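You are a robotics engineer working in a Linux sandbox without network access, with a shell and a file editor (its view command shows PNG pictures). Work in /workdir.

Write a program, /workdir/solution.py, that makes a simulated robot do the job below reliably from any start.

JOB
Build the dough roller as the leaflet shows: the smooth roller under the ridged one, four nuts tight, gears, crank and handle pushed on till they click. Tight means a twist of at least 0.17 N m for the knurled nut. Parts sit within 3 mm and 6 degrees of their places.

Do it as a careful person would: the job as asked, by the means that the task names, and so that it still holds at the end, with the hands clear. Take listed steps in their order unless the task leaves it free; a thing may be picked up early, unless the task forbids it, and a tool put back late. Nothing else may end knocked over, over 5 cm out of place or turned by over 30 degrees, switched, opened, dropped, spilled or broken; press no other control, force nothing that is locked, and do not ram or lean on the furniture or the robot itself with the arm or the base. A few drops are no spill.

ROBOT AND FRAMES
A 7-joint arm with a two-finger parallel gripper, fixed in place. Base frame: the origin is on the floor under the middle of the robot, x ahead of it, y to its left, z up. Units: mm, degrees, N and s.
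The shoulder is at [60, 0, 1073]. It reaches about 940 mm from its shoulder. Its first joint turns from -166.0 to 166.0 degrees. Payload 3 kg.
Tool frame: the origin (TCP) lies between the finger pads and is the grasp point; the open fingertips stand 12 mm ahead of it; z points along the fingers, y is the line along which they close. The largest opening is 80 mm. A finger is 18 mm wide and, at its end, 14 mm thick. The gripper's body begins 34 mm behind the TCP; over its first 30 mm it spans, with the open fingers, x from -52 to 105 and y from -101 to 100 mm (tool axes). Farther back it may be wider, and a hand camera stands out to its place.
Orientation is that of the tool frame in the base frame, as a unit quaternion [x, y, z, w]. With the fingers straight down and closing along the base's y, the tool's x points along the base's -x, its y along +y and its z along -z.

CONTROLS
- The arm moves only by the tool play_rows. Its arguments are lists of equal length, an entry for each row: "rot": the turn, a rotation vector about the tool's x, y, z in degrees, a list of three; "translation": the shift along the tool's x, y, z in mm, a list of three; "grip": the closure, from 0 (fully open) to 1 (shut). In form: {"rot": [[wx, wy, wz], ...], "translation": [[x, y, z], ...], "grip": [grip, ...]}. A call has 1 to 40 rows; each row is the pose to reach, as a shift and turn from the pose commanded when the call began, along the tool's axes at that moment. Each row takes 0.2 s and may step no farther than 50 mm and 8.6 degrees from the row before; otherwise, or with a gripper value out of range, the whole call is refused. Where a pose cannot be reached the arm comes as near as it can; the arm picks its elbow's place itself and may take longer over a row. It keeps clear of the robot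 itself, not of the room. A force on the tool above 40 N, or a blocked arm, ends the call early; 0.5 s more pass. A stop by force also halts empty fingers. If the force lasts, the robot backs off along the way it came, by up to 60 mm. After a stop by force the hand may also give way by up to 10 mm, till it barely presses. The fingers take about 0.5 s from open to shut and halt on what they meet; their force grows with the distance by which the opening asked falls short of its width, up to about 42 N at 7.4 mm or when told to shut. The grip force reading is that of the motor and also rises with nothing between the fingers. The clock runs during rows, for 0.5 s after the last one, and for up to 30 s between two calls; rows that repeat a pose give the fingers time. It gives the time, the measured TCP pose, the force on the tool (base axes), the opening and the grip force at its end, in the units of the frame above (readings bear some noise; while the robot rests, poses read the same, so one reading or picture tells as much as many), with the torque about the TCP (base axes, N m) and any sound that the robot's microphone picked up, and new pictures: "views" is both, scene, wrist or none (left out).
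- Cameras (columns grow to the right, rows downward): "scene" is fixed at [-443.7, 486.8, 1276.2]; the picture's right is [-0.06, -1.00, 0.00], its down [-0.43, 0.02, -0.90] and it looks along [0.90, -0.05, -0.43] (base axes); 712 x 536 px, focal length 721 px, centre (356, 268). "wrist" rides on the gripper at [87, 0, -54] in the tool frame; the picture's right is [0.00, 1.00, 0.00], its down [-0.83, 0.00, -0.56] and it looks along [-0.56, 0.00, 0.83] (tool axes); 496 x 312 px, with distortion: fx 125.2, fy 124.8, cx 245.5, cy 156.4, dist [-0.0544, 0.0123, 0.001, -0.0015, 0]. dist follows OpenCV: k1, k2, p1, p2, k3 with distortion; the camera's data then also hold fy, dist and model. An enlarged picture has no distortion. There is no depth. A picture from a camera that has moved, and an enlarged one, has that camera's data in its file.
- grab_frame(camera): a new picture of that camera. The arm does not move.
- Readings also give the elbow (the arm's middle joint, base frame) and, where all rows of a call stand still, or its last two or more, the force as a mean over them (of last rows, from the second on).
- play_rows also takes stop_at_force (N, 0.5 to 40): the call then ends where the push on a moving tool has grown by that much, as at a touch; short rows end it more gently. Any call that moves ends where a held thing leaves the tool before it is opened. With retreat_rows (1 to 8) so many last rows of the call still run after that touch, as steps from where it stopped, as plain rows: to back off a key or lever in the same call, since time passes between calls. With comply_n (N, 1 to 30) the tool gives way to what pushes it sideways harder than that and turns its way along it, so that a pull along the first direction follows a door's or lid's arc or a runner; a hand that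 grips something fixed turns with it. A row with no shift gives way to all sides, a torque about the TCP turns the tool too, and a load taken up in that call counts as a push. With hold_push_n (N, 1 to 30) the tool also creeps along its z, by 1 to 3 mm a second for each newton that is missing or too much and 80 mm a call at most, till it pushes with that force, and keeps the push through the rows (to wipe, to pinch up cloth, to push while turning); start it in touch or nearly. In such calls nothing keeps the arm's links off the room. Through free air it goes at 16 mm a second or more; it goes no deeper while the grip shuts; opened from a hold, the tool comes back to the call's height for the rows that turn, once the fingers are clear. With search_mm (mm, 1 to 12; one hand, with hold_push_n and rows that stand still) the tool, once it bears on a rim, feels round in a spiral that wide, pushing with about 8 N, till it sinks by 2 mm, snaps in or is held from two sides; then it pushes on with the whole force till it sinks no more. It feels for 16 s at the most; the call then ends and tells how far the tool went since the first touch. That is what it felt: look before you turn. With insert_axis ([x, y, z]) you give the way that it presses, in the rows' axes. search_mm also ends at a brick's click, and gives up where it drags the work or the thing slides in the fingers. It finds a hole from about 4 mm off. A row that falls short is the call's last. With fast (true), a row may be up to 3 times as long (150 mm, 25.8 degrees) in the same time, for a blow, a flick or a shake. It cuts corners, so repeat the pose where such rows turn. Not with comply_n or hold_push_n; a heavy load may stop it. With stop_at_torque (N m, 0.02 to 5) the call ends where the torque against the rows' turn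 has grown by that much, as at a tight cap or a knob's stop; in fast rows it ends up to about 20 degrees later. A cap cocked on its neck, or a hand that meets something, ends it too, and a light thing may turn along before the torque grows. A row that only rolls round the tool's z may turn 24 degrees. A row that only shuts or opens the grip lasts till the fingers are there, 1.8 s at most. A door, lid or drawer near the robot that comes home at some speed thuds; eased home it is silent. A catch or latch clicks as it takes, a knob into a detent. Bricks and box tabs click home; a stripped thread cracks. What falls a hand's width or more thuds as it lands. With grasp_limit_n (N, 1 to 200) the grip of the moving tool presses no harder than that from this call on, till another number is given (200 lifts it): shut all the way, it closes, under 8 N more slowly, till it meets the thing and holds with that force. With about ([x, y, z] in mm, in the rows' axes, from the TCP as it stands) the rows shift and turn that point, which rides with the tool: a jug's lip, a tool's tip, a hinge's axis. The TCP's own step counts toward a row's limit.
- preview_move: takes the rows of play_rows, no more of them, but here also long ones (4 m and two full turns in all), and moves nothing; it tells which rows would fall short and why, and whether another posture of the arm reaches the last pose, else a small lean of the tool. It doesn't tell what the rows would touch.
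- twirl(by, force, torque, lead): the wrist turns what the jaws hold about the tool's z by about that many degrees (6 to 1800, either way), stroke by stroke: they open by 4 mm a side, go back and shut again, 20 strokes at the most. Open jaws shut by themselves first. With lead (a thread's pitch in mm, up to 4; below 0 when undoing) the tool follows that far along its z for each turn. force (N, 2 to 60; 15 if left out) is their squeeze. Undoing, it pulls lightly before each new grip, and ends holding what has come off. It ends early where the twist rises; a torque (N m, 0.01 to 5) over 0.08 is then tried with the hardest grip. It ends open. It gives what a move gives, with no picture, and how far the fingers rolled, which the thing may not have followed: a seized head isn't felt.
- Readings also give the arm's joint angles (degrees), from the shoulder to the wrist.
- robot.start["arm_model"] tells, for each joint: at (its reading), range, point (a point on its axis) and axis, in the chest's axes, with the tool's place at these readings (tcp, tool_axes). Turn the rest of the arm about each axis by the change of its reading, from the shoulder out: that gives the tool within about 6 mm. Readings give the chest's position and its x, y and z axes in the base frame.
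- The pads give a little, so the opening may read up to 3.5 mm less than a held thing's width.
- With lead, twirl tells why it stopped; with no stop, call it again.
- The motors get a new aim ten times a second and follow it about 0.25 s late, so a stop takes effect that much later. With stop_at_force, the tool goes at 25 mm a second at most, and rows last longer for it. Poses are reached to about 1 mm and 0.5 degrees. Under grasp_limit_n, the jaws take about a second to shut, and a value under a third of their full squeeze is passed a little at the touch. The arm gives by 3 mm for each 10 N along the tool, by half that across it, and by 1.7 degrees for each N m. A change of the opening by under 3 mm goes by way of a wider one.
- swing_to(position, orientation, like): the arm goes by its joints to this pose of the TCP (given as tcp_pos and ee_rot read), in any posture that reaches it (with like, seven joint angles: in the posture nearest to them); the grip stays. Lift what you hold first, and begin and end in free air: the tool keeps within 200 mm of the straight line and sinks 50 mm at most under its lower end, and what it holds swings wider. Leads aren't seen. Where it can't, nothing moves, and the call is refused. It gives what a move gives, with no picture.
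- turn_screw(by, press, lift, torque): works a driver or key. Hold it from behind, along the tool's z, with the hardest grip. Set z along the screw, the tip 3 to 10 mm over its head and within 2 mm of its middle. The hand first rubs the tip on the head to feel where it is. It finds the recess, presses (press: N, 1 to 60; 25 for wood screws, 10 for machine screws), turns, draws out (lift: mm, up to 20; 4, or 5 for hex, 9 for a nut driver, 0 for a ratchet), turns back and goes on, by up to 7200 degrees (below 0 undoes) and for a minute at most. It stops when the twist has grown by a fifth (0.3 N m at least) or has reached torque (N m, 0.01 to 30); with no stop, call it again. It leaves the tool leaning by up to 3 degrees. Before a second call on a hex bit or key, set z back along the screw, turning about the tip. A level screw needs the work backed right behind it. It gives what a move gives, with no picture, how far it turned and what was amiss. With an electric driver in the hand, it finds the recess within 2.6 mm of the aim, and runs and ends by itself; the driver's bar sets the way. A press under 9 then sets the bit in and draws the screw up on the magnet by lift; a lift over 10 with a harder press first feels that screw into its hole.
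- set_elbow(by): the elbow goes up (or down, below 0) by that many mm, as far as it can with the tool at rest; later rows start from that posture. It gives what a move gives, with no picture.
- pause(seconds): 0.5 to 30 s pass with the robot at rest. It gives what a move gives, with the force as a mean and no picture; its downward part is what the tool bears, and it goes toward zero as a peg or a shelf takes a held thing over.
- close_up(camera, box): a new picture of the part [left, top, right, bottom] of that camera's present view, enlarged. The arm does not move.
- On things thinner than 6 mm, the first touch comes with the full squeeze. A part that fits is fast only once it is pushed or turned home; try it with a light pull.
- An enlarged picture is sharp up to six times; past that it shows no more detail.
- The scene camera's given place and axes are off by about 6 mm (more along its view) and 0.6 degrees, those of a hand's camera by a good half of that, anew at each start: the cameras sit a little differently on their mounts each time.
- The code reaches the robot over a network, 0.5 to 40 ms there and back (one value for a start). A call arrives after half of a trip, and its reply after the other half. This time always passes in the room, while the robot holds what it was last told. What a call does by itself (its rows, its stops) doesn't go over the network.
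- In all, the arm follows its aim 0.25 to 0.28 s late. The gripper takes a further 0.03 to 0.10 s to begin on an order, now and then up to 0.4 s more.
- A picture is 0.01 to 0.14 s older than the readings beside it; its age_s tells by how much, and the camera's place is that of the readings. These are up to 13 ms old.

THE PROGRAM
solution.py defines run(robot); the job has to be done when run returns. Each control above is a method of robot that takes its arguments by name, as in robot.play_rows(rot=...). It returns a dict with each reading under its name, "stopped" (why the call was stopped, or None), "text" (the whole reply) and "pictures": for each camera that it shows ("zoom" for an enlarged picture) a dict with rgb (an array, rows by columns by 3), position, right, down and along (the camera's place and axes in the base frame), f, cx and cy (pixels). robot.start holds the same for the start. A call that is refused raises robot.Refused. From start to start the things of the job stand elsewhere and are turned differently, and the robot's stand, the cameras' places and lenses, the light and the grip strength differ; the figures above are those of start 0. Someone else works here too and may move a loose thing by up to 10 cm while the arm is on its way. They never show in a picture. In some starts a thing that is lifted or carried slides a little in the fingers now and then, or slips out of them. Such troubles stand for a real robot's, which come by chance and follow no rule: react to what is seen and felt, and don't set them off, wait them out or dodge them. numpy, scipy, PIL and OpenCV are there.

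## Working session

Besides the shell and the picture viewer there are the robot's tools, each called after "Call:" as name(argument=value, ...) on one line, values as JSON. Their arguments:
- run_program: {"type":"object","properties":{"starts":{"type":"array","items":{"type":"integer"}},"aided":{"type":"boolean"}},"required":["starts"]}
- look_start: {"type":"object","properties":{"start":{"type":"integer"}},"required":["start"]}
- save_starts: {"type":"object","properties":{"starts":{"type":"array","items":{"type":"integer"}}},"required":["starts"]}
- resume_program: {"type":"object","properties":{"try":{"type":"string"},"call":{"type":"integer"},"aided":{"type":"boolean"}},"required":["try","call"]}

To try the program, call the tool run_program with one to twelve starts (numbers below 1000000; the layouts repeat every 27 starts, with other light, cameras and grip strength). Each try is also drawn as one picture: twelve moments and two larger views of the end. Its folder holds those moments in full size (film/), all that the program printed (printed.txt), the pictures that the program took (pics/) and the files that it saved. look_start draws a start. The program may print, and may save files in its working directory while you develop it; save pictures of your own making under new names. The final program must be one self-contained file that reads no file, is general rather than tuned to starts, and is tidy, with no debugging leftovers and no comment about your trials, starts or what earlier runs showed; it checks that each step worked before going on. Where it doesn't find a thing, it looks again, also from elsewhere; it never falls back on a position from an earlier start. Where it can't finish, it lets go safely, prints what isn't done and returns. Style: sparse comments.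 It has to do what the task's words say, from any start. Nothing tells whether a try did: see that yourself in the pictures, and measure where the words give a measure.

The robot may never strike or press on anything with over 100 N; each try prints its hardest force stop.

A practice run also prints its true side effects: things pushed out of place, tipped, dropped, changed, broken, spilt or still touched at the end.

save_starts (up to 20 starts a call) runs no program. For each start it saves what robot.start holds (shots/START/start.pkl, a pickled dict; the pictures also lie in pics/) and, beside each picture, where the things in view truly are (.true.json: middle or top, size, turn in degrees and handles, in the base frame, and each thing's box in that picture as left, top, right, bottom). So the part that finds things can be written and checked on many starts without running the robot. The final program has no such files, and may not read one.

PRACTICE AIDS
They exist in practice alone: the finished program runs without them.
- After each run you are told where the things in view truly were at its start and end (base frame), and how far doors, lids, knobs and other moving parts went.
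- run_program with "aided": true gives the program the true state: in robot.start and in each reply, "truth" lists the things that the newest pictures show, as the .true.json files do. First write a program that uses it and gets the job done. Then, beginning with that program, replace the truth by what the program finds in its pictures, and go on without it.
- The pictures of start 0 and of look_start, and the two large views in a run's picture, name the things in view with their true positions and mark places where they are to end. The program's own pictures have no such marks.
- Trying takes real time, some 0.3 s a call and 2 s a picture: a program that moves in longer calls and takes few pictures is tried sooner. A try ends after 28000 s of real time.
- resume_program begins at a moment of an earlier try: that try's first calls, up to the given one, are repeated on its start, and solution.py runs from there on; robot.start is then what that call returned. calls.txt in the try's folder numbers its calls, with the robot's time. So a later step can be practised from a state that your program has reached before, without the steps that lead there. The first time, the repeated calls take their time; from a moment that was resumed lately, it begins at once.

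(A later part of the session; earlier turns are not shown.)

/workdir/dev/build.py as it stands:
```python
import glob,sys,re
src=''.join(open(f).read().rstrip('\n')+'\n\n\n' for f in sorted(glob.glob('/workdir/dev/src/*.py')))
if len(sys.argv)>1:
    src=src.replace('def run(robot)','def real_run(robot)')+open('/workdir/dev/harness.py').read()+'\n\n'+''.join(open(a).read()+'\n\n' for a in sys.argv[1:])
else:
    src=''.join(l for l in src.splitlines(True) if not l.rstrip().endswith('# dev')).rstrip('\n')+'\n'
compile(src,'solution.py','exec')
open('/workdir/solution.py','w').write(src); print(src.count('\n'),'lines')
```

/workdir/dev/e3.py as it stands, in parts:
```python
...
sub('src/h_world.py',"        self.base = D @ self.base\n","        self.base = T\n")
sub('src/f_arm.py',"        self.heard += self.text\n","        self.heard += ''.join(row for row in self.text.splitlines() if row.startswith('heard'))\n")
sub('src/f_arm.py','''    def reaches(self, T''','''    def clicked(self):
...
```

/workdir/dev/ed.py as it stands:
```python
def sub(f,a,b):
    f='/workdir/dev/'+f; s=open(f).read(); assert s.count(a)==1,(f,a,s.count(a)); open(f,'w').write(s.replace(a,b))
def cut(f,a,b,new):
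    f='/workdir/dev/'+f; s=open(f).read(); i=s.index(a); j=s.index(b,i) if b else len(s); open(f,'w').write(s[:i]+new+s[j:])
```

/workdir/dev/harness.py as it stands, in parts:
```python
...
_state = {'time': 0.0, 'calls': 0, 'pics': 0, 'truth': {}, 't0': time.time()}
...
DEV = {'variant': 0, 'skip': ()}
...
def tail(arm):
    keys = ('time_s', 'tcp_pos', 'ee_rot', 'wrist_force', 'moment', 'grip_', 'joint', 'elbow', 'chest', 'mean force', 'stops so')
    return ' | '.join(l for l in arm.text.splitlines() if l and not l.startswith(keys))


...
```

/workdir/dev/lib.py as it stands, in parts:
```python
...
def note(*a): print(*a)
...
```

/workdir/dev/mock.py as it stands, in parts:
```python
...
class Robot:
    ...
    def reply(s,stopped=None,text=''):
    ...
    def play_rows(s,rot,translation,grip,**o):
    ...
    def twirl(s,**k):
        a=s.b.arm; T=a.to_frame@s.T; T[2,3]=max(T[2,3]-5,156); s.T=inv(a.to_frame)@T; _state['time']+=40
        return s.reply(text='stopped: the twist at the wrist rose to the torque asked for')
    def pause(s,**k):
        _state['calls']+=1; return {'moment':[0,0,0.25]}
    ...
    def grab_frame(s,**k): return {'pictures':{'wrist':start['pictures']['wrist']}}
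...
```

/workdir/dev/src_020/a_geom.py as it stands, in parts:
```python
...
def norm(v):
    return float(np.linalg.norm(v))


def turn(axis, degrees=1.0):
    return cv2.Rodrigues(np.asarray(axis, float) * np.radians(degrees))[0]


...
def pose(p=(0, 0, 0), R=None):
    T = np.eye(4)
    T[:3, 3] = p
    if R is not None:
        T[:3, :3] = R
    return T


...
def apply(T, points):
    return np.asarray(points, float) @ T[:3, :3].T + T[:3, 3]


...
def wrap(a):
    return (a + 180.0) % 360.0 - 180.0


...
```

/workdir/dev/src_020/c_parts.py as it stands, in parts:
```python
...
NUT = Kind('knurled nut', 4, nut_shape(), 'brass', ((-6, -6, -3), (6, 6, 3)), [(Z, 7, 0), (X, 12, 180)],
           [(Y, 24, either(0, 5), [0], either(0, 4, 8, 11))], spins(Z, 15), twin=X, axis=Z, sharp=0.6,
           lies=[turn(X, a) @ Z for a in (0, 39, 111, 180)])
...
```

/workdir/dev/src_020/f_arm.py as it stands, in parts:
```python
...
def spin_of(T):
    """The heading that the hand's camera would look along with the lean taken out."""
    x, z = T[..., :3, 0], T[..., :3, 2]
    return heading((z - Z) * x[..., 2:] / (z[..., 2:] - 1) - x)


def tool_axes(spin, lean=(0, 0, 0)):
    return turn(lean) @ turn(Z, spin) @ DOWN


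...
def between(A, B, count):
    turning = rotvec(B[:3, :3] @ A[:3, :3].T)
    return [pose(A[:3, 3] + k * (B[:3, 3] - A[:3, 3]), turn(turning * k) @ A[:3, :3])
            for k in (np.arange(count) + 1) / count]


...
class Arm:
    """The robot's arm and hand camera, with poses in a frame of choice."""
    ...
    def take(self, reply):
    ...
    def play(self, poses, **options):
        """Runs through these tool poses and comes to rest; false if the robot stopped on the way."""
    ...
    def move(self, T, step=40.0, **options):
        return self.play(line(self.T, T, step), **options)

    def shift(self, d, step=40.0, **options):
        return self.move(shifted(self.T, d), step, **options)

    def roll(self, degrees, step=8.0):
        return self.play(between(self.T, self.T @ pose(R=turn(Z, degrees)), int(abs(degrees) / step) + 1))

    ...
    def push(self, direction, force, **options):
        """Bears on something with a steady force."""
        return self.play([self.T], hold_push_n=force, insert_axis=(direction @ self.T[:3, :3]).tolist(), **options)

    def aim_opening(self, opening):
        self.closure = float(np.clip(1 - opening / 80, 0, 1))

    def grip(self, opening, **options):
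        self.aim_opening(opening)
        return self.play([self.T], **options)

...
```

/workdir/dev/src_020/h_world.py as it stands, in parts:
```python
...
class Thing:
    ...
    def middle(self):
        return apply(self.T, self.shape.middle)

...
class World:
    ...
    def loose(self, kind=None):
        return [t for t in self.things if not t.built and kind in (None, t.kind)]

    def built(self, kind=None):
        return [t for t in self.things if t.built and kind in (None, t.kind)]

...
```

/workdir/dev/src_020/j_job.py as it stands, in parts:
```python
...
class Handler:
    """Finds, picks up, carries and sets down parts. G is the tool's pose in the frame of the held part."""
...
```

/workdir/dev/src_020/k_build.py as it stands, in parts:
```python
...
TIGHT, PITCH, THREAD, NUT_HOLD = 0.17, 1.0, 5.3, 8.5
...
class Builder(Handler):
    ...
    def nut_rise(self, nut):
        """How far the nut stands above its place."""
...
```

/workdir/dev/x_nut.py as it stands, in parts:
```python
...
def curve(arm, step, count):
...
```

```bash
cd /workdir/dev; cat > x_weak.py <<'E'
CONFIG = {33: 0, 1: 0, 7: 0, 3: 1}


def nut_yaw(arm):
    r = arm.robot.grab_frame(camera='wrist')
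    nuts = [t for t in r.get('truth') or [] if 'nut' in t['name'] and norm(np.array(t['centre']) - arm.reply['tcp_pos']) < 35]
    return nuts[0]['yaw'] if nuts else None


def reading(arm, reads=4):
    ms, fs = [], []
    first = arm.reply['moment'][2], np.round(arm.force @ arm.T[:3, :3], 1)
    for _ in range(reads):
        arm.take(arm.robot.pause(seconds=0.5))
        ms.append(arm.reply['moment'][2])
    return 'q7 %.1f m0 %+.2f m %+.2f w %.1f g %.0f f0 %s f %s %s' % (arm.q[6], first[0], np.mean(ms), arm.width, arm.reply['grip_force'], first[1], np.round(arm.force @ arm.T[:3, :3], 1), arm.heard)


def rewind(arm, q7, home):
    arm.grip(36)
    arm.roll(q7 - arm.q[6])
    arm.move(pose(home, tool_axes(spin_of(arm.T))))


def quick(arm, degrees, step, **o):
    n = int(np.ceil(abs(degrees) / step))
    rot = [[0, 0, degrees * (k + 1) / n] for k in range(n)]
    rot += rot[-1:]
    t = arm.time
    try:
        arm.take(arm.robot.play_rows(rot=rot, translation=[[0, 0, 0]] * len(rot), grip=[arm.closure] * len(rot), **o))
    except arm.robot.Refused as e:
        note('refused', e)
    return 'dt %.1f %s' % (arm.time - t, tail(arm)[:80])


def only_true_nut(stack):
    DEV['skip'] = [i for i in range(19) if i != 11 and not (stack and i in (2, 3, 5, 6, 8, 9, 10))]
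    stock, known = Handler.take_stock, []
    picture = Arm.picture

    def pic(self, *a, **k):
        v = picture(self, *a, **k)
        known.extend(t['centre'] for t in _state['truth'] if 'nut' in t['name'])
        return v
    Arm.picture = pic

    def take_stock(self, *a):
        stock(self, *a)
        pts = apply(self.arm.to_frame, known)
        nuts = sorted(self.world.loose(NUT), key=lambda t: np.linalg.norm(pts - t.middle, axis=1).min())
        note('true nuts', np.unique(np.round(pts), axis=0), nuts[0].middle)
        for t in nuts[1:]:
            t.built = True
    Handler.take_stock = take_stock
    World.fixed = lambda self: [t for t in self.built() if t.kind is not NUT]


def experiment(b, nut):
    arm = b.arm
    for _ in range(4):
        arm.take(arm.robot.twirl(by=1800, lead=PITCH, torque=TIGHT))
        note('X twirl', tail(arm), nut_yaw(arm))
        arm.aim_opening(34)
        twisted, rise = 'torque asked' in arm.text, b.nut_rise(nut)
        arm.shift((nut.middle[2] + rise + NUT_HOLD - arm.T[2, 3]) * Z, stop_at_force=6)
        if twisted:
            break
    home = arm.T[:3, 3].copy()
    for step, o in ((3, {}), (3, {}), (8, {}), (8, {}), (24, {}), (24, {}), (24, {}), (70, dict(fast=True)), (70, dict(fast=True))):
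        rewind(arm, -90, home)
        arm.grip(0)
        note('X roll', step, quick(arm, 100 if step == 3 else 190, step, **o), reading(arm, 2), nut_yaw(arm))
    rewind(arm, -90, home)
    arm.grip(0)
    for d in ((1.5, 0, 0), (1.5, 0, 0), (-3, 0, 0), (0, 0, -2), (0, 0, -2)):
        arm.play([arm.T @ pose(d)])
        note('X shift', d, reading(arm))
    for force in (15, 28, 28):
        rewind(arm, -90, home)
        arm.shift(18 * Z)
        arm.grip(9)
        arm.shift(-12 * Z, 1.5, stop_at_force=4)
        z = arm.T[2, 3]
        arm.push(-Z, force)
        note('X top', force, z, arm.T[2, 3], quick(arm, 90, 8, hold_push_n=force), reading(arm), nut_yaw(arm))
        arm.shift(15 * Z)
    arm.grip(36)
    note('X end', nut_yaw(arm))
    nut.tight = True
    arm.shift(50 * Z, 15)


def configure(start):
    only_true_nut(CONFIG[start])
    Builder.tighten = experiment
E
python build.py x_weak.py
```

```text
2630 lines
```

Call:
run_program(starts=[33,1,7,3], aided=true)

```text
start 33: the program ran to its end; ended at 439 s after 216 calls; force stops 0; side effects: none; picture: runs/021_start33/film.png
truly, at the start (base frame, mm): feed block middle [425.0, 697.0, 790.0], turned 150.0 degrees; outlet ramp middle [544.0, 623.0, 777.0], turned -85.0 degrees; tall block middle [205.0, 578.0, 775.0], turned 39.0 degrees; tall block middle [174.0, 503.0, 779.0], turned 57.0 degrees; middle block middle [463.0, 394.0, 773.0], turned -100.0 degrees; middle block middle [293.0, 674.0, 768.0], turned -161.0 degrees; cap block middle [337.0, 410.0, 764.0], turned 120.0 degrees; cap block middle [354.0, 337.0, 764.0], turned -178.0 degrees; smooth roller middle [494.0, 217.0, 774.0], turned -135.0 degrees; ridged roller middle [661.0, 50.0, 774.0],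 turned -135.0 degrees; guard plate middle [387.0, 514.0, 772.0], turned -45.0 degrees; gear middle [764.0, 91.0, 772.0], turned -135.0 degrees; gear middle [817.0, 144.0, 772.0], turned -135.0 degrees; roller crank middle [855.0, 66.0, 771.0], turned -135.0 degrees; crank handle middle [804.0, -1.0, 767.0], turned -135.0 degrees; knurled nut middle [683.0, 465.0, 759.0], turned -54.0 degrees
truly, at the end (base frame, mm): feed block middle [425.0, 697.0, 790.0], turned 150.0 degrees; outlet ramp middle [544.0, 623.0, 777.0], turned -85.0 degrees; tall block middle [205.0, 578.0, 775.0], turned 39.0 degrees; tall block middle [174.0, 503.0, 779.0], turned 57.0 degrees; middle block middle [463.0, 394.0, 773.0], turned -100.0 degrees; middle block middle [293.0, 675.0, 768.0], turned -161.0 degrees; cap block middle [337.0, 410.0, 764.0], turned 120.0 degrees; cap block middle [354.0, 337.0, 764.0], turned -178.0 degrees; smooth roller middle [494.0, 217.0, 774.0], turned -135.0 degrees; ridged roller middle [661.0, 50.0, 774.0], turned -135.0 degrees; guard plate middle [387.0, 514.0, 772.0], turned -45.0 degrees; gear middle [764.0, 91.0, 772.0], turned -135.0 degrees; gear middle [817.0, 144.0, 772.0], turned -135.0 degrees; roller crank middle [855.0, 66.0, 771.0], turned -135.0 degrees; crank handle middle [804.0, -1.0, 767.0], turned -135.0 degrees; knurled nut middle [537.0, 361.0, 900.0], turned -54.0 degrees

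start 1: the program ran to its end; ended at 466 s after 228 calls; force stops 0; side effects: none; picture: runs/021_start1/film.png
truly, at the start (base frame, mm): feed block middle [419.0, 672.0, 790.0], turned -59.0 degrees; outlet ramp middle [193.0, 682.0, 765.0], turned 134.0 degrees; tall block middle [223.0, 538.0, 779.0], turned -87.0 degrees; tall block middle [150.0, 619.0, 748.0], turned 179.0 degrees; middle block middle [295.0, 514.0, 773.0], turned -45.0 degrees; middle block middle [578.0, 686.0, 773.0], turned -104.0 degrees; cap block middle [336.0, 466.0, 764.0], turned -179.0 degrees; cap block middle [501.0, 487.0, 764.0], turned 122.0 degrees; smooth roller middle [494.0, 287.0, 774.0], turned -135.0 degrees; ridged roller middle [661.0, 120.0, 774.0], turned -135.0 degrees; guard plate middle [387.0, 585.0, 772.0], turned -45.0 degrees; gear middle [764.0, 161.0, 772.0], turned -135.0 degrees; gear middle [817.0, 214.0, 772.0], turned -135.0 degrees; roller crank middle [855.0, 137.0, 771.0], turned -135.0 degrees; crank handle middle [804.0, 69.0, 767.0], turned -135.0 degrees; knurled nut middle [911.0, 220.0, 759.0], turned 141.0 degrees
truly, at the end (base frame, mm): feed block middle [419.0, 673.0, 790.0], turned -59.0 degrees; outlet ramp middle [193.0, 682.0, 765.0], turned 134.0 degrees; tall block middle [223.0, 538.0, 779.0], turned -87.0 degrees; tall block middle [150.0, 619.0, 748.0], turned 179.0 degrees; middle block middle [295.0, 514.0, 773.0], turned -45.0 degrees; middle block middle [578.0, 686.0, 773.0], turned -105.0 degrees; cap block middle [336.0, 466.0, 764.0], turned -179.0 degrees; cap block middle [501.0, 487.0, 764.0], turned 122.0 degrees; smooth roller middle [494.0, 287.0, 774.0], turned -135.0 degrees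; ridged roller middle [661.0, 120.0, 774.0], turned -135.0 degrees; guard plate middle [387.0, 585.0, 772.0], turned -45.0 degrees; gear middle [764.0, 161.0, 772.0], turned -135.0 degrees; gear middle [817.0, 214.0, 772.0], turned -135.0 degrees; roller crank middle [855.0, 137.0, 771.0], turned -135.0 degrees; crank handle middle [804.0, 69.0, 767.0], turned -135.0 degrees; knurled nut middle [537.0, 431.0, 900.0], turned -26.0 degrees

start 7: the program ran to its end; ended at 450 s after 217 calls; force stops 0; side effects: none; picture: runs/021_start7/film.png
truly, at the start (base frame, mm): feed block middle [264.0, 733.0, 790.0], turned 158.0 degrees; outlet ramp middle [404.0, 599.0, 777.0], turned -166.0 degrees; tall block middle [182.0, 623.0, 779.0], turned -71.0 degrees; tall block middle [113.0, 512.0, 779.0], turned 110.0 degrees; middle block middle [23.0, 559.0, 761.0], turned -125.0 degrees; middle block middle [449.0, 514.0, 773.0], turned -6.0 degrees; cap block middle [240.0, 366.0, 764.0], turned 75.0 degrees; cap block middle [376.0, 450.0, 764.0], turned -28.0 degrees; smooth roller middle [388.0, 252.0, 774.0], turned -135.0 degrees; ridged roller middle [555.0, 85.0, 774.0], turned -135.0 degrees; guard plate middle [281.0, 549.0, 772.0], turned -45.0 degrees; gear middle [658.0, 126.0, 772.0], turned -135.0 degrees; gear middle [711.0, 179.0, 772.0], turned -135.0 degrees; roller crank middle [748.0, 101.0, 771.0], turned -135.0 degrees; crank handle middle [698.0, 34.0, 767.0], turned -135.0 degrees; knurled nut middle [647.0, 313.0, 759.0], turned 120.0 degrees
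truly, at the end (base frame, mm): feed block middle [265.0, 733.0, 790.0], turned 158.0 degrees; outlet ramp middle [404.0, 599.0, 777.0], turned -166.0 degrees; tall block middle [182.0, 623.0, 779.0], turned -71.0 degrees; tall block middle [113.0, 512.0, 779.0], turned 110.0 degrees; middle block middle [23.0, 559.0, 761.0], turned -125.0 degrees; middle block middle [449.0, 514.0, 773.0], turned -6.0 degrees; cap block middle [241.0, 366.0, 764.0], turned 75.0 degrees; cap block middle [376.0, 450.0, 764.0], turned -28.0 degrees; smooth roller middle [388.0, 252.0, 774.0], turned -135.0 degrees; ridged roller middle [555.0, 85.0, 774.0], turned -135.0 degrees; guard plate middle [281.0, 549.0, 772.0], turned -45.0 degrees; gear middle [658.0, 126.0, 772.0], turned -135.0 degrees; gear middle [711.0, 179.0, 772.0], turned -135.0 degrees; roller crank middle [749.0, 101.0, 771.0], turned -135.0 degrees; crank handle middle [698.0, 34.0, 767.0], turned -135.0 degrees; knurled nut middle [431.0, 396.0, 900.0], turned 113.0 degrees

start 3: the program ran to its end; ended at 717 s after 376 calls; force stops 0; side effects: none; picture: runs/021_start3/film.png
truly, at the start (base frame, mm): feed block middle [297.0, 754.0, 790.0], turned -31.0 degrees; outlet ramp middle [418.0, 693.0, 777.0], turned 57.0 degrees; tall block middle [68.0, 515.0, 779.0], turned 28.0 degrees; tall block middle [269.0, 404.0, 779.0], turned 148.0 degrees; middle block middle [222.0, 723.0, 773.0], turned -152.0 degrees; middle block middle [105.0, 688.0, 769.0], turned 48.0 degrees; cap block middle [382.0, 535.0, 764.0], turned 2.0 degrees; cap block middle [201.0, 492.0, 764.0], turned -19.0 degrees; smooth roller middle [352.0, 288.0, 774.0], turned -135.0 degrees; ridged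 roller middle [519.0, 121.0, 774.0], turned -135.0 degrees; guard plate middle [245.0, 585.0, 772.0], turned -45.0 degrees; gear middle [622.0, 161.0, 772.0], turned -135.0 degrees; gear middle [675.0, 215.0, 772.0], turned -135.0 degrees; roller crank middle [713.0, 137.0, 771.0], turned -135.0 degrees; crank handle middle [662.0, 69.0, 767.0], turned -135.0 degrees; knurled nut middle [498.0, 535.0, 759.0], turned -169.0 degrees
truly, at the end (base frame, mm): feed block middle [297.0, 754.0, 790.0], turned -31.0 degrees; outlet ramp middle [418.0, 693.0, 777.0], turned 57.0 degrees; tall block middle [415.0, 451.0, 795.0], turned -45.0 degrees; tall block middle [521.0, 344.0, 795.0], turned 135.0 degrees; middle block middle [520.0, 345.0, 844.0], turned -45.0 degrees; middle block middle [414.0, 450.0, 844.0], turned 137.0 degrees; cap block middle [520.0, 345.0, 877.0], turned -45.0 degrees; cap block middle [414.0, 450.0, 877.0], turned -45.0 degrees; smooth roller middle [352.0, 288.0, 774.0], turned -135.0 degrees; ridged roller middle [519.0, 121.0, 774.0], turned -135.0 degrees; guard plate middle [467.0, 397.0, 902.0], turned -45.0 degrees; gear middle [622.0, 161.0, 772.0], turned -135.0 degrees; gear middle [675.0, 215.0, 772.0], turned -135.0 degrees; roller crank middle [713.0, 137.0, 771.0], turned -135.0 degrees; crank handle middle [663.0, 70.0, 767.0], turned -135.0 degrees; knurled nut middle [395.0, 431.0, 900.0], turned -179.0 degrees
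```

```bash
cd /workdir/runs; for s in 33 1 7 3; do echo == $s; grep -E "\] X |refused|TROUBLE|Error" 021_start$s/log.txt | sed 's/the twist at the wrist rose to the torque asked for/T/' | cut -d']' -f2- | cut -c1-150 | head -26; done
```

```text
== 33
 X twirl fingers rolled: 1010.0 | strokes: 7 17.00
 X twirl fingers rolled: 1080.0 | strokes: 7 16.00
 X twirl fingers rolled: 55.0 | strokes: 2 | stopped: T -43.00
 X roll 3 dt 7.5  q7 7.9 m0 +0.03 m +0.03 w 22.6 g 20 f0 [0.  2.3 0.2] f [0.4 2.7 0.1]  -54.00
 X roll 3 dt 7.5  q7 9.8 m0 -0.05 m -0.06 w 22.7 g 20 f0 [-1.2 -1.9 -0.2] f [-2.1 -1.6 -0.1]  -54.00
 X roll 8 dt 5.5  q7 95.5 m0 -0.02 m -0.03 w 22.6 g 20 f0 [-2.1 -3.  -1.3] f [-1.3 -2.9 -0.8]  -54.00
 X roll 8 dt 0.7 out of reach, approached as far as the arm can: row 1 (row 1: joint 7 at its end q7 118.7 m0 +0.07 m +0.10 w 22.1 g 20 f0 [0.2 0.1 0.
 X roll 24 dt 0.7 out of reach, approached as far as the arm can: row 1 (row 1: joint 7 at its end q7 118.6 m0 +0.07 m +0.04 w 22.1 g 20 f0 [0.  2.7 0
 X roll 24 dt 1.1 out of reach, approached as far as the arm can: row 1 (row 1: joint 2, 7 at its  q7 118.7 m0 +0.15 m +0.16 w 21.9 g 20 f0 [ 5.1 -3.4
 X roll 24 dt 0.8 out of reach, approached as far as the arm can: row 1 (row 1: joint 2, 7 at its  q7 118.6 m0 +0.09 m +0.08 w 22.0 g 20 f0 [-0.9  0.6
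 refused row 1 steps farther than a row can; nothing moved
 X roll 70 dt 0.0  q7 118.6 m0 +0.08 m +0.08 w 22.2 g 20 f0 [-0.4 -1.  -0.1] f [ 0.3 -1.5  0.1]  -54.00
 refused row 1 steps farther than a row can; nothing moved
 X roll 70 dt 0.0  q7 118.5 m0 +0.06 m +0.07 w 21.9 g 20 f0 [-0.1  0.5  0.1] f [-0.2  0.8 -0.2]  -54.00
 X shift (1.50 0 0) q7 118.4 m0 +0.12 m +0.15 w 21.9 g 20 f0 [-3.   1.7 -2.4] f [-3.   1.1 -2.5] 
 X shift (1.50 0 0) q7 118.5 m0 +0.16 m +0.15 w 21.9 g 20 f0 [-6.8  3.  -2.9] f [-7.2  3.3 -2.5] 
 X shift (-3 0 0) q7 118.3 m0 +0.12 m +0.14 w 21.9 g 20 f0 [ 4.1  2.4 -2. ] f [ 4.8  2.  -2. ] 
 X shift (0 0 -2) q7 118.3 m0 +0.15 m +0.16 w 21.8 g 20 f0 [3.1 0.4 1.7] f [2.9 0.3 1.6] 
 X shift (0 0 -2) q7 118.4 m0 +0.22 m +0.16 w 21.9 g 20 f0 [0.7 0.5 8.8] f [-0.5 -0.3  9. ] 
 X top 15 166.79 166.69 dt 0.7 out of reach, approached as far as the arm can: row 1 (row 1: joint 7 at its end q7 118.9 m0 +0.05 m +0.04 w 10.2 g 0 f
 X top 28 166.69 166.59 dt 0.7 out of reach, approached as far as the arm can: row 1 (row 1: joint 7 at its end q7 118.8 m0 +0.00 m -0.02 w 9.9 g 1 f0
 X top 28 166.70 166.60 dt 0.7 out of reach, approached as far as the arm can: row 1 (row 1: joint 7 at its end q7 119.1 m0 -0.04 m -0.10 w 9.3 g 0 f0
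 X end -54.00
== 1
 X twirl fingers rolled: 1020.0 | strokes: 7 22.00
 X twirl fingers rolled: 1080.0 | strokes: 7 22.00
 X twirl fingers rolled: 46.0 | strokes: 2 | stopped: T -17.00
 X roll 3 dt 7.5  q7 6.0 m0 +0.25 m +0.21 w 22.5 g 21 f0 [ 0.6 -0.8 -0.3] f [-0.3 -0.2 -0.1]  -26.00
 X roll 3 dt 7.5  q7 10.1 m0 +0.18 m +0.18 w 22.5 g 21 f0 [-0.3 -0.1 -0.4] f [ 0.2 -0.1 -0.1]  -26.00
 X roll 8 dt 5.5  q7 92.7 m0 +0.16 m +0.10 w 22.9 g 21 f0 [-0.4  0.6  0.1] f [ 0.1  0.9 -0. ]  -26.00
 X roll 8 dt 0.7 out of reach, approached as far as the arm can: row 1 (row 1: joint 7 at its end q7 118.6 m0 -0.01 m +0.01 w 23.0 g 22 f0 [ 3.6 -0.9 
 X roll 24 dt 0.8 out of reach, approached as far as the arm can: row 1 (row 1: joint 7 at its end q7 118.8 m0 -0.02 m -0.03 w 23.2 g 21 f0 [-0.4 -0.1
 X roll 24 dt 0.7 out of reach, approached as far as the arm can: row 1 (row 1: joint 7 at its end q7 118.6 m0 +0.01 m -0.03 w 23.3 g 21 f0 [-0.1 -0.3
 X roll 24 dt 0.7 out of reach, approached as far as the arm can: row 1 (row 1: joint 7 at its end q7 118.8 m0 -0.01 m +0.00 w 23.2 g 21 f0 [ 0.1  1.1
 refused row 1 steps farther than a row can; nothing moved
 X roll 70 dt 0.0  q7 118.8 m0 +0.00 m +0.02 w 23.4 g 21 f0 [0.4 0.9 0.1] f [0.1 1.  0.3]  -26.00
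 refused row 1 steps farther than a row can; nothing moved
 X roll 70 dt 0.0  q7 118.8 m0 +0.00 m +0.00 w 23.3 g 21 f0 [-0.1 -0.3 -0.1] f [-0.1 -0.6 -0.1]  -26.00
 X shift (1.50 0 0) q7 118.9 m0 +0.03 m +0.00 w 23.2 g 20 f0 [-2.8  1.8 -0.5] f [-2.5  1.6 -0.4] 
 X shift (1.50 0 0) q7 119.0 m0 +0.02 m +0.00 w 23.2 g 21 f0 [-7.5 -0.2 -0.4] f [-6.9 -0.3 -0.5] 
 X shift (-3 0 0) q7 118.9 m0 +0.00 m +0.01 w 23.2 g 21 f0 [-0.4  0.6 -0.6] f [-0.2  0.1 -0.2] 
 X shift (0 0 -2) q7 118.9 m0 -0.01 m -0.02 w 23.2 g 21 f0 [ 2.6 -0.2  6.3] f [ 3.1 -0.1  6.6] 
 X shift (0 0 -2) q7 118.9 m0 +0.01 m +0.01 w 23.2 g 21 f0 [ 0.5 -0.3 10.5] f [-0.7 -0.3 12.1] 
 X top 15 166.66 166.56 dt 0.7 out of reach, approached as far as the arm can: row 1 (row 1: joint 7 at its end q7 118.8 m0 -0.01 m +0.01 w 8.5 g 1 f0
 X top 28 166.56 166.46 dt 0.7 out of reach, approached as far as the arm can: row 1 (row 1: joint 7 at its end q7 118.7 m0 +0.00 m +0.02 w 8.9 g 0 f0
 X top 28 166.76 166.66 dt 0.7 out of reach, approached as far as the arm can: row 1 (row 1: joint 7 at its end q7 118.6 m0 +0.02 m +0.02 w 7.9 g 0 f0
 X end -26.00
== 7
 X twirl fingers rolled: 1000.0 | strokes: 7 -168.00
 X twirl fingers rolled: 900.0 | strokes: 6 11.00
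 X twirl fingers rolled: 271.0 | strokes: 4 | stopped: T 115.00
 X roll 3 dt 7.5  q7 8.1 m0 +0.42 m +0.41 w 21.4 g 44 f0 [1.2 1.  0.3] f [ 0.1  0.1 -0.2]  113.00
 X roll 3 dt 7.5  q7 9.1 m0 +0.56 m +0.54 w 22.0 g 44 f0 [-0.  -0.3 -0. ] f [ 0.2 -0.3 -0.1]  113.00
 X roll 8 dt 5.5  q7 96.3 m0 +0.54 m +0.53 w 21.8 g 44 f0 [-0.7  0.6  0.2] f [-0.8 -0.   0. ]  113.00
 X roll 8 dt 0.7 out of reach, approached as far as the arm can: row 1 (row 1: joint 2, 7 at its  q7 118.8 m0 -0.07 m -0.08 w 23.0 g 45 f0 [ 3.9 -3.9 
 X roll 24 dt 0.7 out of reach, approached as far as the arm can: row 1 (row 1: joint 7 at its end q7 118.9 m0 +0.01 m +0.00 w 22.8 g 44 f0 [-0.4 -2. 
 X roll 24 dt 0.7 out of reach, approached as far as the arm can: row 1 (row 1: joint 2, 7 at its  q7 118.9 m0 -0.02 m -0.04 w 22.9 g 44 f0 [-0.3 -3.9
 X roll 24 dt 0.7 out of reach, approached as far as the arm can: row 1 (row 1: joint 2, 7 at its  q7 118.9 m0 -0.03 m -0.01 w 22.8 g 44 f0 [-0.2 -3.4
 refused row 1 steps farther than a row can; nothing moved
 X roll 70 dt 0.0  q7 118.9 m0 -0.01 m -0.04 w 22.8 g 44 f0 [-0.3 -0.3 -0.2] f [ 0.  -0.7 -0.1]  113.00
 refused row 1 steps farther than a row can; nothing moved
 X roll 70 dt 0.0  q7 118.9 m0 +0.00 m +0.02 w 22.7 g 44 f0 [ 0.   0.1 -0.1] f [ 0.1  0.  -0. ]  113.00
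 X shift (1.50 0 0) q7 118.9 m0 +0.00 m +0.00 w 23.0 g 44 f0 [-4.5 -2.8 -0.6] f [-4.8 -2.4 -0.7] 
 X shift (1.50 0 0) q7 119.1 m0 -0.11 m -0.14 w 23.0 g 44 f0 [-12.4  -0.5  -3.9] f [-12.   -0.6  -3.8] 
 X shift (-3 0 0) q7 119.0 m0 -0.29 m -0.12 w 23.0 g 44 f0 [ 0.2 -0.6 -0.3] f [0.5 0.1 0.1] 
 X shift (0 0 -2) q7 119.0 m0 -0.10 m -0.10 w 23.0 g 44 f0 [ 1.  -3.   4.3] f [ 1.2 -2.8  4.1] 
 X shift (0 0 -2) q7 119.0 m0 -0.10 m -0.09 w 23.0 g 44 f0 [4.  0.1 9. ] f [4.  0.4 9. ] 
 X top 15 166.43 166.33 dt 0.7 out of reach, approached as far as the arm can: row 1 (row 1: joint 7 at its end q7 119.0 m0 -0.09 m -0.07 w 9.6 g 0 f0
 X top 28 166.43 166.33 dt 0.7 out of reach, approached as far as the arm can: row 1 (row 1: joint 2, 7 at its  q7 118.6 m0 -0.01 m -0.00 w 9.2 g 0 f0
 X top 28 166.63 166.53 dt 0.7 out of reach, approached as far as the arm can: row 1 (row 1: joint 2, 7 at its  q7 118.8 m0 -0.05 m -0.01 w 8.4 g 0 f0
 X end 113.00
== 3
 X twirl fingers rolled: 1090.0 | strokes: 7 -168.00
 X twirl fingers rolled: 1035.0 | strokes: 8 | stopped: T -160.00
 X roll 3 dt 7.5  q7 13.3 m0 +0.09 m -0.04 w 23.3 g 21 f0 [-0.7 -4.2 -0.2] f [-1.4 -3.7  0.3]  -175.00
 X roll 3 dt 7.6  q7 10.3 m0 +0.07 m +0.02 w 23.4 g 21 f0 [ 3.2  2.5 -1.5] f [2.3 1.9 0.1]  -176.00
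 X roll 8 dt 5.5  q7 96.6 m0 +0.05 m -0.06 w 23.4 g 21 f0 [1.4 2.8 0.1] f [ 1.3  2.9 -0.5]  -176.00
 X roll 8 dt 1.5 out of reach, approached as far as the arm can: row 1 (row 1: joint 2, 7 at its  q7 118.3 m0 +0.10 m +0.11 w 21.9 g 21 f0 [ 1.7 -0.9 
 X roll 24 dt 0.7 out of reach, approached as far as the arm can: row 1 (row 1: joint 7 at its end q7 118.5 m0 +0.08 m +0.07 w 22.0 g 21 f0 [-0.4 -1.2
 X roll 24 dt 0.7 out of reach, approached as far as the arm can: row 1 (row 1: joint 7 at its end q7 118.4 m0 +0.12 m +0.11 w 21.9 g 21 f0 [ 0.7 -0.3
 X roll 24 dt 0.8 out of reach, approached as far as the arm can: row 1 (row 1: joint 2, 7 at its  q7 118.5 m0 +0.07 m +0.17 w 22.1 g 21 f0 [ 2.5 -1. 
 refused row 1 steps farther than a row can; nothing moved
 X roll 70 dt 0.0  q7 118.4 m0 +0.07 m +0.11 w 22.0 g 21 f0 [-0.3 -2.3 -0.2] f [-0.5 -2.5 -0.1]  -178.00
 refused row 1 steps farther than a row can; nothing moved
 X roll 70 dt 0.0  q7 118.7 m0 +0.08 m +0.10 w 21.9 g 21 f0 [-0.3  0.1 -0.1] f [-0.  -0.  -0.3]  -178.00
 X shift (1.50 0 0) q7 118.6 m0 +0.13 m +0.12 w 22.0 g 21 f0 [-5.5  5.4 -1.8] f [-5.4  5.7 -2.1] 
 X shift (1.50 0 0) q7 118.4 m0 +0.16 m +0.15 w 21.9 g 21 f0 [-7.6 -0.1 -0.7] f [-7.4  0.5 -0.7] 
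 X shift (-3 0 0) q7 118.6 m0 +0.24 m +0.16 w 21.9 g 21 f0 [ 0.3  1.3 -0.1] f [ 2.2  3.2 -0.1] 
 X shift (0 0 -2) q7 118.6 m0 +0.11 m +0.11 w 21.9 g 21 f0 [3.  3.3 4.3] f [3.1 3.3 3.6] 
 X shift (0 0 -2) q7 118.6 m0 +0.13 m +0.08 w 21.9 g 20 f0 [ 0.4  0.8 10.4] f [-0.8 -0.4 11.9] 
 X top 15 166.65 166.55 dt 0.8 out of reach, approached as far as the arm can: row 1 (row 1: joint 2, 7 at its  q7 118.8 m0 -0.04 m -0.03 w 8.8 g 0 f0
 X top 28 166.65 166.55 dt 0.7 out of reach, approached as far as the arm can: row 1 (row 1: joint 7 at its end q7 118.7 m0 +0.01 m -0.00 w 9.4 g 0 f0
 X top 28 166.65 166.55 dt 0.7 out of reach, approached as far as the arm can: row 1 (row 1: joint 2, 7 at its  q7 118.6 m0 -0.17 m -0.07 w 8.2 g 0 f0
 X end -179.00
```

```bash
cd /workdir/dev; python - <<'E'
from ed import *
sub('src/f_arm.py',"""        return self.play(between(self.T, self.T @ pose(R=turn(Z, degrees)), int(abs(degrees) / step) + 1))""",
"""        return self.play([self.T @ pose(R=turn(Z, a)) for a in np.linspace(0, degrees, int(abs(degrees) / step) + 2)[1:]])""")
cut('x_weak.py','def experiment','def configure','''def curve(arm, n=8, step=5.6):
    ms, ws, fs = [], [], []
    for _ in range(n):
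        arm.roll(step, 3)
        r = [arm.reply['moment'][2]] + [arm.robot.pause(seconds=0.5)['moment'][2] for _ in range(2)]
        ms.append(r), ws.append(arm.width), fs.append(arm.force @ arm.T[:3, :3])
    ms = np.array(ms)
    return 'mean %.2f sd %.2f f %s w %.1f-%.1f m %s' % (ms.mean(), ms.std(1).mean(), np.round(np.mean(fs, 0), 1), min(ws), max(ws), np.round(100 * ms.mean(1)).astype(int))


def experiment(b, nut):
    arm = b.arm
    y0 = nut_yaw(arm)
    note('X engaged', y0)

    def left():
        y = nut_yaw(arm)
        return 'LEFT %s' % (y is not None and y0 is not None and wrap(y - y0))

    for _ in range(4):
        arm.take(arm.robot.twirl(by=1800, lead=PITCH, torque=TIGHT))
        note('X twirl', tail(arm), left())
        arm.aim_opening(34)
        twisted, rise = 'torque asked' in arm.text, b.nut_rise(nut)
        arm.shift((nut.middle[2] + rise + NUT_HOLD - arm.T[2, 3]) * Z, stop_at_force=6)
        if twisted:
            break
    home = np.array([*nut.middle[:2], arm.T[2, 3]])
    note('X home', arm.T[:3, 3] - nut.middle)
    for d in ((0, 0, 0), (0, 0, 0), (0, 0, 2.5), (0, 0, -3), (0, 0, -6), (2, 0, 0), (-2, 0, 0), (4, 0, 0)):
        rewind(arm, -60, home)
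        arm.play([arm.T @ pose(d)])
        arm.grip(0)
        arm.roll(20, 3)
        note('X at', d, curve(arm), left())
    for step in (8, 24, 24):
        rewind(arm, -80, home)
        arm.grip(0)
        note('X roll', step, quick(arm, 168, step), reading(arm, 2), left())
    for force in (15, 28):
        rewind(arm, -60, home)
        arm.shift(18 * Z)
        arm.grip(9)
        arm.shift(-12 * Z, 1.5, stop_at_force=4)
        z = arm.T[2, 3]
        arm.play([arm.T] * 8, hold_push_n=force)
        note('X top', force, z, arm.T[2, 3], quick(arm, 60, 6, hold_push_n=force), reading(arm), left())
        arm.shift(15 * Z)
    arm.grip(36)
    nut.tight = True
    arm.shift(50 * Z, 15)


''')
sub('x_weak.py','{33: 0, 1: 0, 7: 0, 3: 1}','{33: 0, 1: 0, 7: 0, 3: 0}')
E
python build.py x_weak.py
```

```text
2648 lines
```

Call:
run_program(starts=[33,1,7,3], aided=true)

```text
start 33: the program ran to its end; ended at 637 s after 372 calls; force stops 0; side effects: none; picture: runs/022_start33/film.png
truly, at the start (base frame, mm): feed block middle [425.0, 697.0, 790.0], turned 150.0 degrees; outlet ramp middle [544.0, 623.0, 777.0], turned -85.0 degrees; tall block middle [205.0, 578.0, 775.0], turned 39.0 degrees; tall block middle [174.0, 503.0, 779.0], turned 57.0 degrees; middle block middle [463.0, 394.0, 773.0], turned -100.0 degrees; middle block middle [293.0, 674.0, 768.0], turned -161.0 degrees; cap block middle [337.0, 410.0, 764.0], turned 120.0 degrees; cap block middle [354.0, 337.0, 764.0], turned -178.0 degrees; smooth roller middle [494.0, 217.0, 774.0], turned -135.0 degrees; ridged roller middle [661.0, 50.0, 774.0], turned -135.0 degrees; guard plate middle [387.0, 514.0, 772.0], turned -45.0 degrees; gear middle [764.0, 91.0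, 772.0], turned -135.0 degrees; gear middle [817.0, 144.0, 772.0], turned -135.0 degrees; roller crank middle [855.0, 66.0, 771.0], turned -135.0 degrees; crank handle middle [804.0, -1.0, 767.0], turned -135.0 degrees; knurled nut middle [683.0, 465.0, 759.0], turned -54.0 degrees
truly, at the end (base frame, mm): feed block middle [425.0, 697.0, 790.0], turned 150.0 degrees; outlet ramp middle [544.0, 623.0, 777.0], turned -85.0 degrees; tall block middle [204.0, 579.0, 775.0], turned 40.0 degrees; tall block middle [174.0, 504.0, 779.0], turned 57.0 degrees; middle block middle [463.0, 394.0, 773.0], turned -100.0 degrees; middle block middle [292.0, 675.0, 767.0], turned -161.0 degrees; cap block middle [337.0, 410.0, 764.0], turned 120.0 degrees; cap block middle [355.0, 337.0, 764.0], turned -178.0 degrees; smooth roller middle [494.0, 217.0, 774.0], turned -135.0 degrees; ridged roller middle [661.0, 50.0, 774.0], turned -135.0 degrees; guard plate middle [387.0, 514.0, 772.0], turned -45.0 degrees; gear middle [764.0, 90.0, 772.0], turned -135.0 degrees; gear middle [817.0, 143.0, 772.0], turned -135.0 degrees; roller crank middle [855.0, 66.0, 771.0], turned -135.0 degrees; crank handle middle [804.0, -1.0, 767.0], turned -135.0 degrees; knurled nut middle [537.0, 361.0, 900.0], turned -54.0 degrees

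start 1: the program ran to its end; ended at 699 s after 398 calls; force stops 0; side effects: none; picture: runs/022_start1/film.png
truly, at the start (base frame, mm): feed block middle [419.0, 672.0, 790.0], turned -59.0 degrees; outlet ramp middle [193.0, 682.0, 765.0], turned 134.0 degrees; tall block middle [223.0, 538.0, 779.0], turned -87.0 degrees; tall block middle [150.0, 619.0, 748.0], turned 179.0 degrees; middle block middle [295.0, 514.0, 773.0], turned -45.0 degrees; middle block middle [578.0, 686.0, 773.0], turned -104.0 degrees; cap block middle [336.0, 466.0, 764.0], turned -179.0 degrees; cap block middle [501.0, 487.0, 764.0], turned 122.0 degrees; smooth roller middle [494.0, 287.0, 774.0], turned -135.0 degrees; ridged roller middle [661.0, 120.0, 774.0], turned -135.0 degrees; guard plate middle [387.0, 585.0, 772.0], turned -45.0 degrees; gear middle [764.0, 161.0, 772.0], turned -135.0 degrees; gear middle [817.0, 214.0, 772.0], turned -135.0 degrees; roller crank middle [855.0, 137.0, 771.0], turned -135.0 degrees; crank handle middle [804.0, 69.0, 767.0], turned -135.0 degrees; knurled nut middle [911.0, 220.0, 759.0], turned 141.0 degrees
truly, at the end (base frame, mm): feed block middle [420.0, 673.0, 790.0], turned -59.0 degrees; outlet ramp middle [193.0, 682.0, 765.0], turned 134.0 degrees; tall block middle [223.0, 538.0, 779.0], turned -87.0 degrees; tall block middle [150.0, 619.0, 748.0], turned 179.0 degrees; middle block middle [295.0, 514.0, 773.0], turned -45.0 degrees; middle block middle [579.0, 686.0, 773.0], turned -105.0 degrees; cap block middle [336.0, 466.0, 764.0], turned -179.0 degrees; cap block middle [501.0, 487.0, 764.0], turned 122.0 degrees; smooth roller middle [494.0, 288.0, 774.0], turned -135.0 degrees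; ridged roller middle [661.0, 120.0, 774.0], turned -135.0 degrees; guard plate middle [387.0, 585.0, 772.0], turned -45.0 degrees; gear middle [764.0, 161.0, 772.0], turned -135.0 degrees; gear middle [817.0, 214.0, 772.0], turned -135.0 degrees; roller crank middle [580.0, 606.0, 761.0], turned -45.0 degrees; crank handle middle [804.0, 69.0, 767.0], turned -135.0 degrees; knurled nut middle [537.0, 432.0, 900.0], turned -9.0 degrees

start 7: the program ran to its end; ended at 715 s after 404 calls; force stops 1, the hardest at 40 N; side effects: roller base was pushed out of place; picture: runs/022_start7/film.png
truly, at the start (base frame, mm): feed block middle [264.0, 733.0, 790.0], turned 158.0 degrees; outlet ramp middle [404.0, 599.0, 777.0], turned -166.0 degrees; tall block middle [182.0, 623.0, 779.0], turned -71.0 degrees; tall block middle [113.0, 512.0, 779.0], turned 110.0 degrees; middle block middle [23.0, 559.0, 761.0], turned -125.0 degrees; middle block middle [449.0, 514.0, 773.0], turned -6.0 degrees; cap block middle [240.0, 366.0, 764.0], turned 75.0 degrees; cap block middle [376.0, 450.0, 764.0], turned -28.0 degrees; smooth roller middle [388.0, 252.0, 774.0], turned -135.0 degrees; ridged roller middle [555.0, 85.0, 774.0], turned -135.0 degrees; guard plate middle [281.0, 549.0, 772.0], turned -45.0 degrees; gear middle [658.0, 126.0, 772.0], turned -135.0 degrees; gear middle [711.0, 179.0, 772.0], turned -135.0 degrees; roller crank middle [748.0, 101.0, 771.0], turned -135.0 degrees; crank handle middle [698.0, 34.0, 767.0], turned -135.0 degrees; knurled nut middle [647.0, 313.0, 759.0], turned 120.0 degrees
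truly, at the end (base frame, mm): feed block middle [265.0, 733.0, 790.0], turned 158.0 degrees; outlet ramp middle [404.0, 600.0, 777.0], turned -165.0 degrees; tall block middle [182.0, 624.0, 779.0], turned -71.0 degrees; tall block middle [113.0, 513.0, 779.0], turned 110.0 degrees; middle block middle [23.0, 559.0, 761.0], turned -125.0 degrees; middle block middle [406.0, 536.0, 760.0], turned -158.0 degrees; cap block middle [241.0, 367.0, 764.0], turned 75.0 degrees; cap block middle [375.0, 451.0, 764.0], turned -31.0 degrees; smooth roller middle [388.0, 253.0, 774.0], turned -135.0 degrees; ridged roller middle [555.0, 85.0, 774.0], turned -135.0 degrees; guard plate middle [281.0, 550.0, 772.0], turned -45.0 degrees; gear middle [658.0, 126.0, 772.0], turned -135.0 degrees; gear middle [711.0, 179.0, 772.0], turned -135.0 degrees; roller crank middle [749.0, 102.0, 771.0], turned -135.0 degrees; crank handle middle [698.0, 34.0, 767.0], turned -135.0 degrees; knurled nut middle [412.0, 445.0, 900.0], turned 104.0 degrees
plate(kind)[:, ::stride]
              ~~~~~~~~^^^^^^
  File "solution.py", line 649, in template
    i = np.searchsorted(total, (np.arange(60) + 0.5) / 60 * total[-1])
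                                                            ~~~~~^^^^
IndexError: index -1 is out of bounds for axis 0 with size 0

start 3: the program ran to its end; ended at 659 s after 382 calls; force stops 0; side effects: none; picture: runs/022_start3/film.png
truly, at the start (base frame, mm): feed block middle [297.0, 754.0, 790.0], turned -31.0 degrees; outlet ramp middle [418.0, 693.0, 777.0], turned 57.0 degrees; tall block middle [68.0, 515.0, 779.0], turned 28.0 degrees; tall block middle [269.0, 404.0, 779.0], turned 148.0 degrees; middle block middle [222.0, 723.0, 773.0], turned -152.0 degrees; middle block middle [105.0, 688.0, 769.0], turned 48.0 degrees; cap block middle [382.0, 535.0, 764.0], turned 2.0 degrees; cap block middle [201.0, 492.0, 764.0], turned -19.0 degrees; smooth roller middle [352.0, 288.0, 774.0], turned -135.0 degrees; ridged roller middle [519.0, 121.0, 774.0], turned -135.0 degrees; guard plate middle [245.0, 585.0, 772.0], turned -45.0 degrees; gear middle [622.0, 161.0, 772.0], turned -135.0 degrees; gear middle [675.0, 215.0, 772.0], turned -135.0 degrees; roller crank middle [713.0, 137.0, 771.0], turned -135.0 degrees; crank handle middle [662.0, 69.0, 767.0], turned -135.0 degrees; knurled nut middle [498.0, 535.0, 759.0], turned -169.0 degrees
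truly, at the end (base frame, mm): feed block middle [297.0, 754.0, 790.0], turned -31.0 degrees; outlet ramp middle [419.0, 693.0, 777.0], turned 57.0 degrees; tall block middle [68.0, 515.0, 779.0], turned 28.0 degrees; tall block middle [269.0, 404.0, 779.0], turned 148.0 degrees; middle block middle [222.0, 723.0, 773.0], turned -152.0 degrees; middle block middle [104.0, 689.0, 768.0], turned 48.0 degrees; cap block middle [383.0, 536.0, 764.0], turned 2.0 degrees; cap block middle [202.0, 492.0, 764.0], turned -19.0 degrees; smooth roller middle [353.0, 288.0, 774.0], turned -135.0 degrees; ridged roller middle [520.0, 121.0, 774.0], turned -135.0 degrees; guard plate middle [245.0, 585.0, 772.0], turned -45.0 degrees; gear middle [622.0, 162.0, 772.0], turned -135.0 degrees; gear middle [675.0, 215.0, 772.0], turned -135.0 degrees; roller crank middle [713.0, 137.0, 771.0], turned -135.0 degrees; crank handle middle [663.0, 70.0, 767.0], turned -135.0 degrees; knurled nut middle [395.0, 431.0, 900.0], turned -159.0 degrees
```

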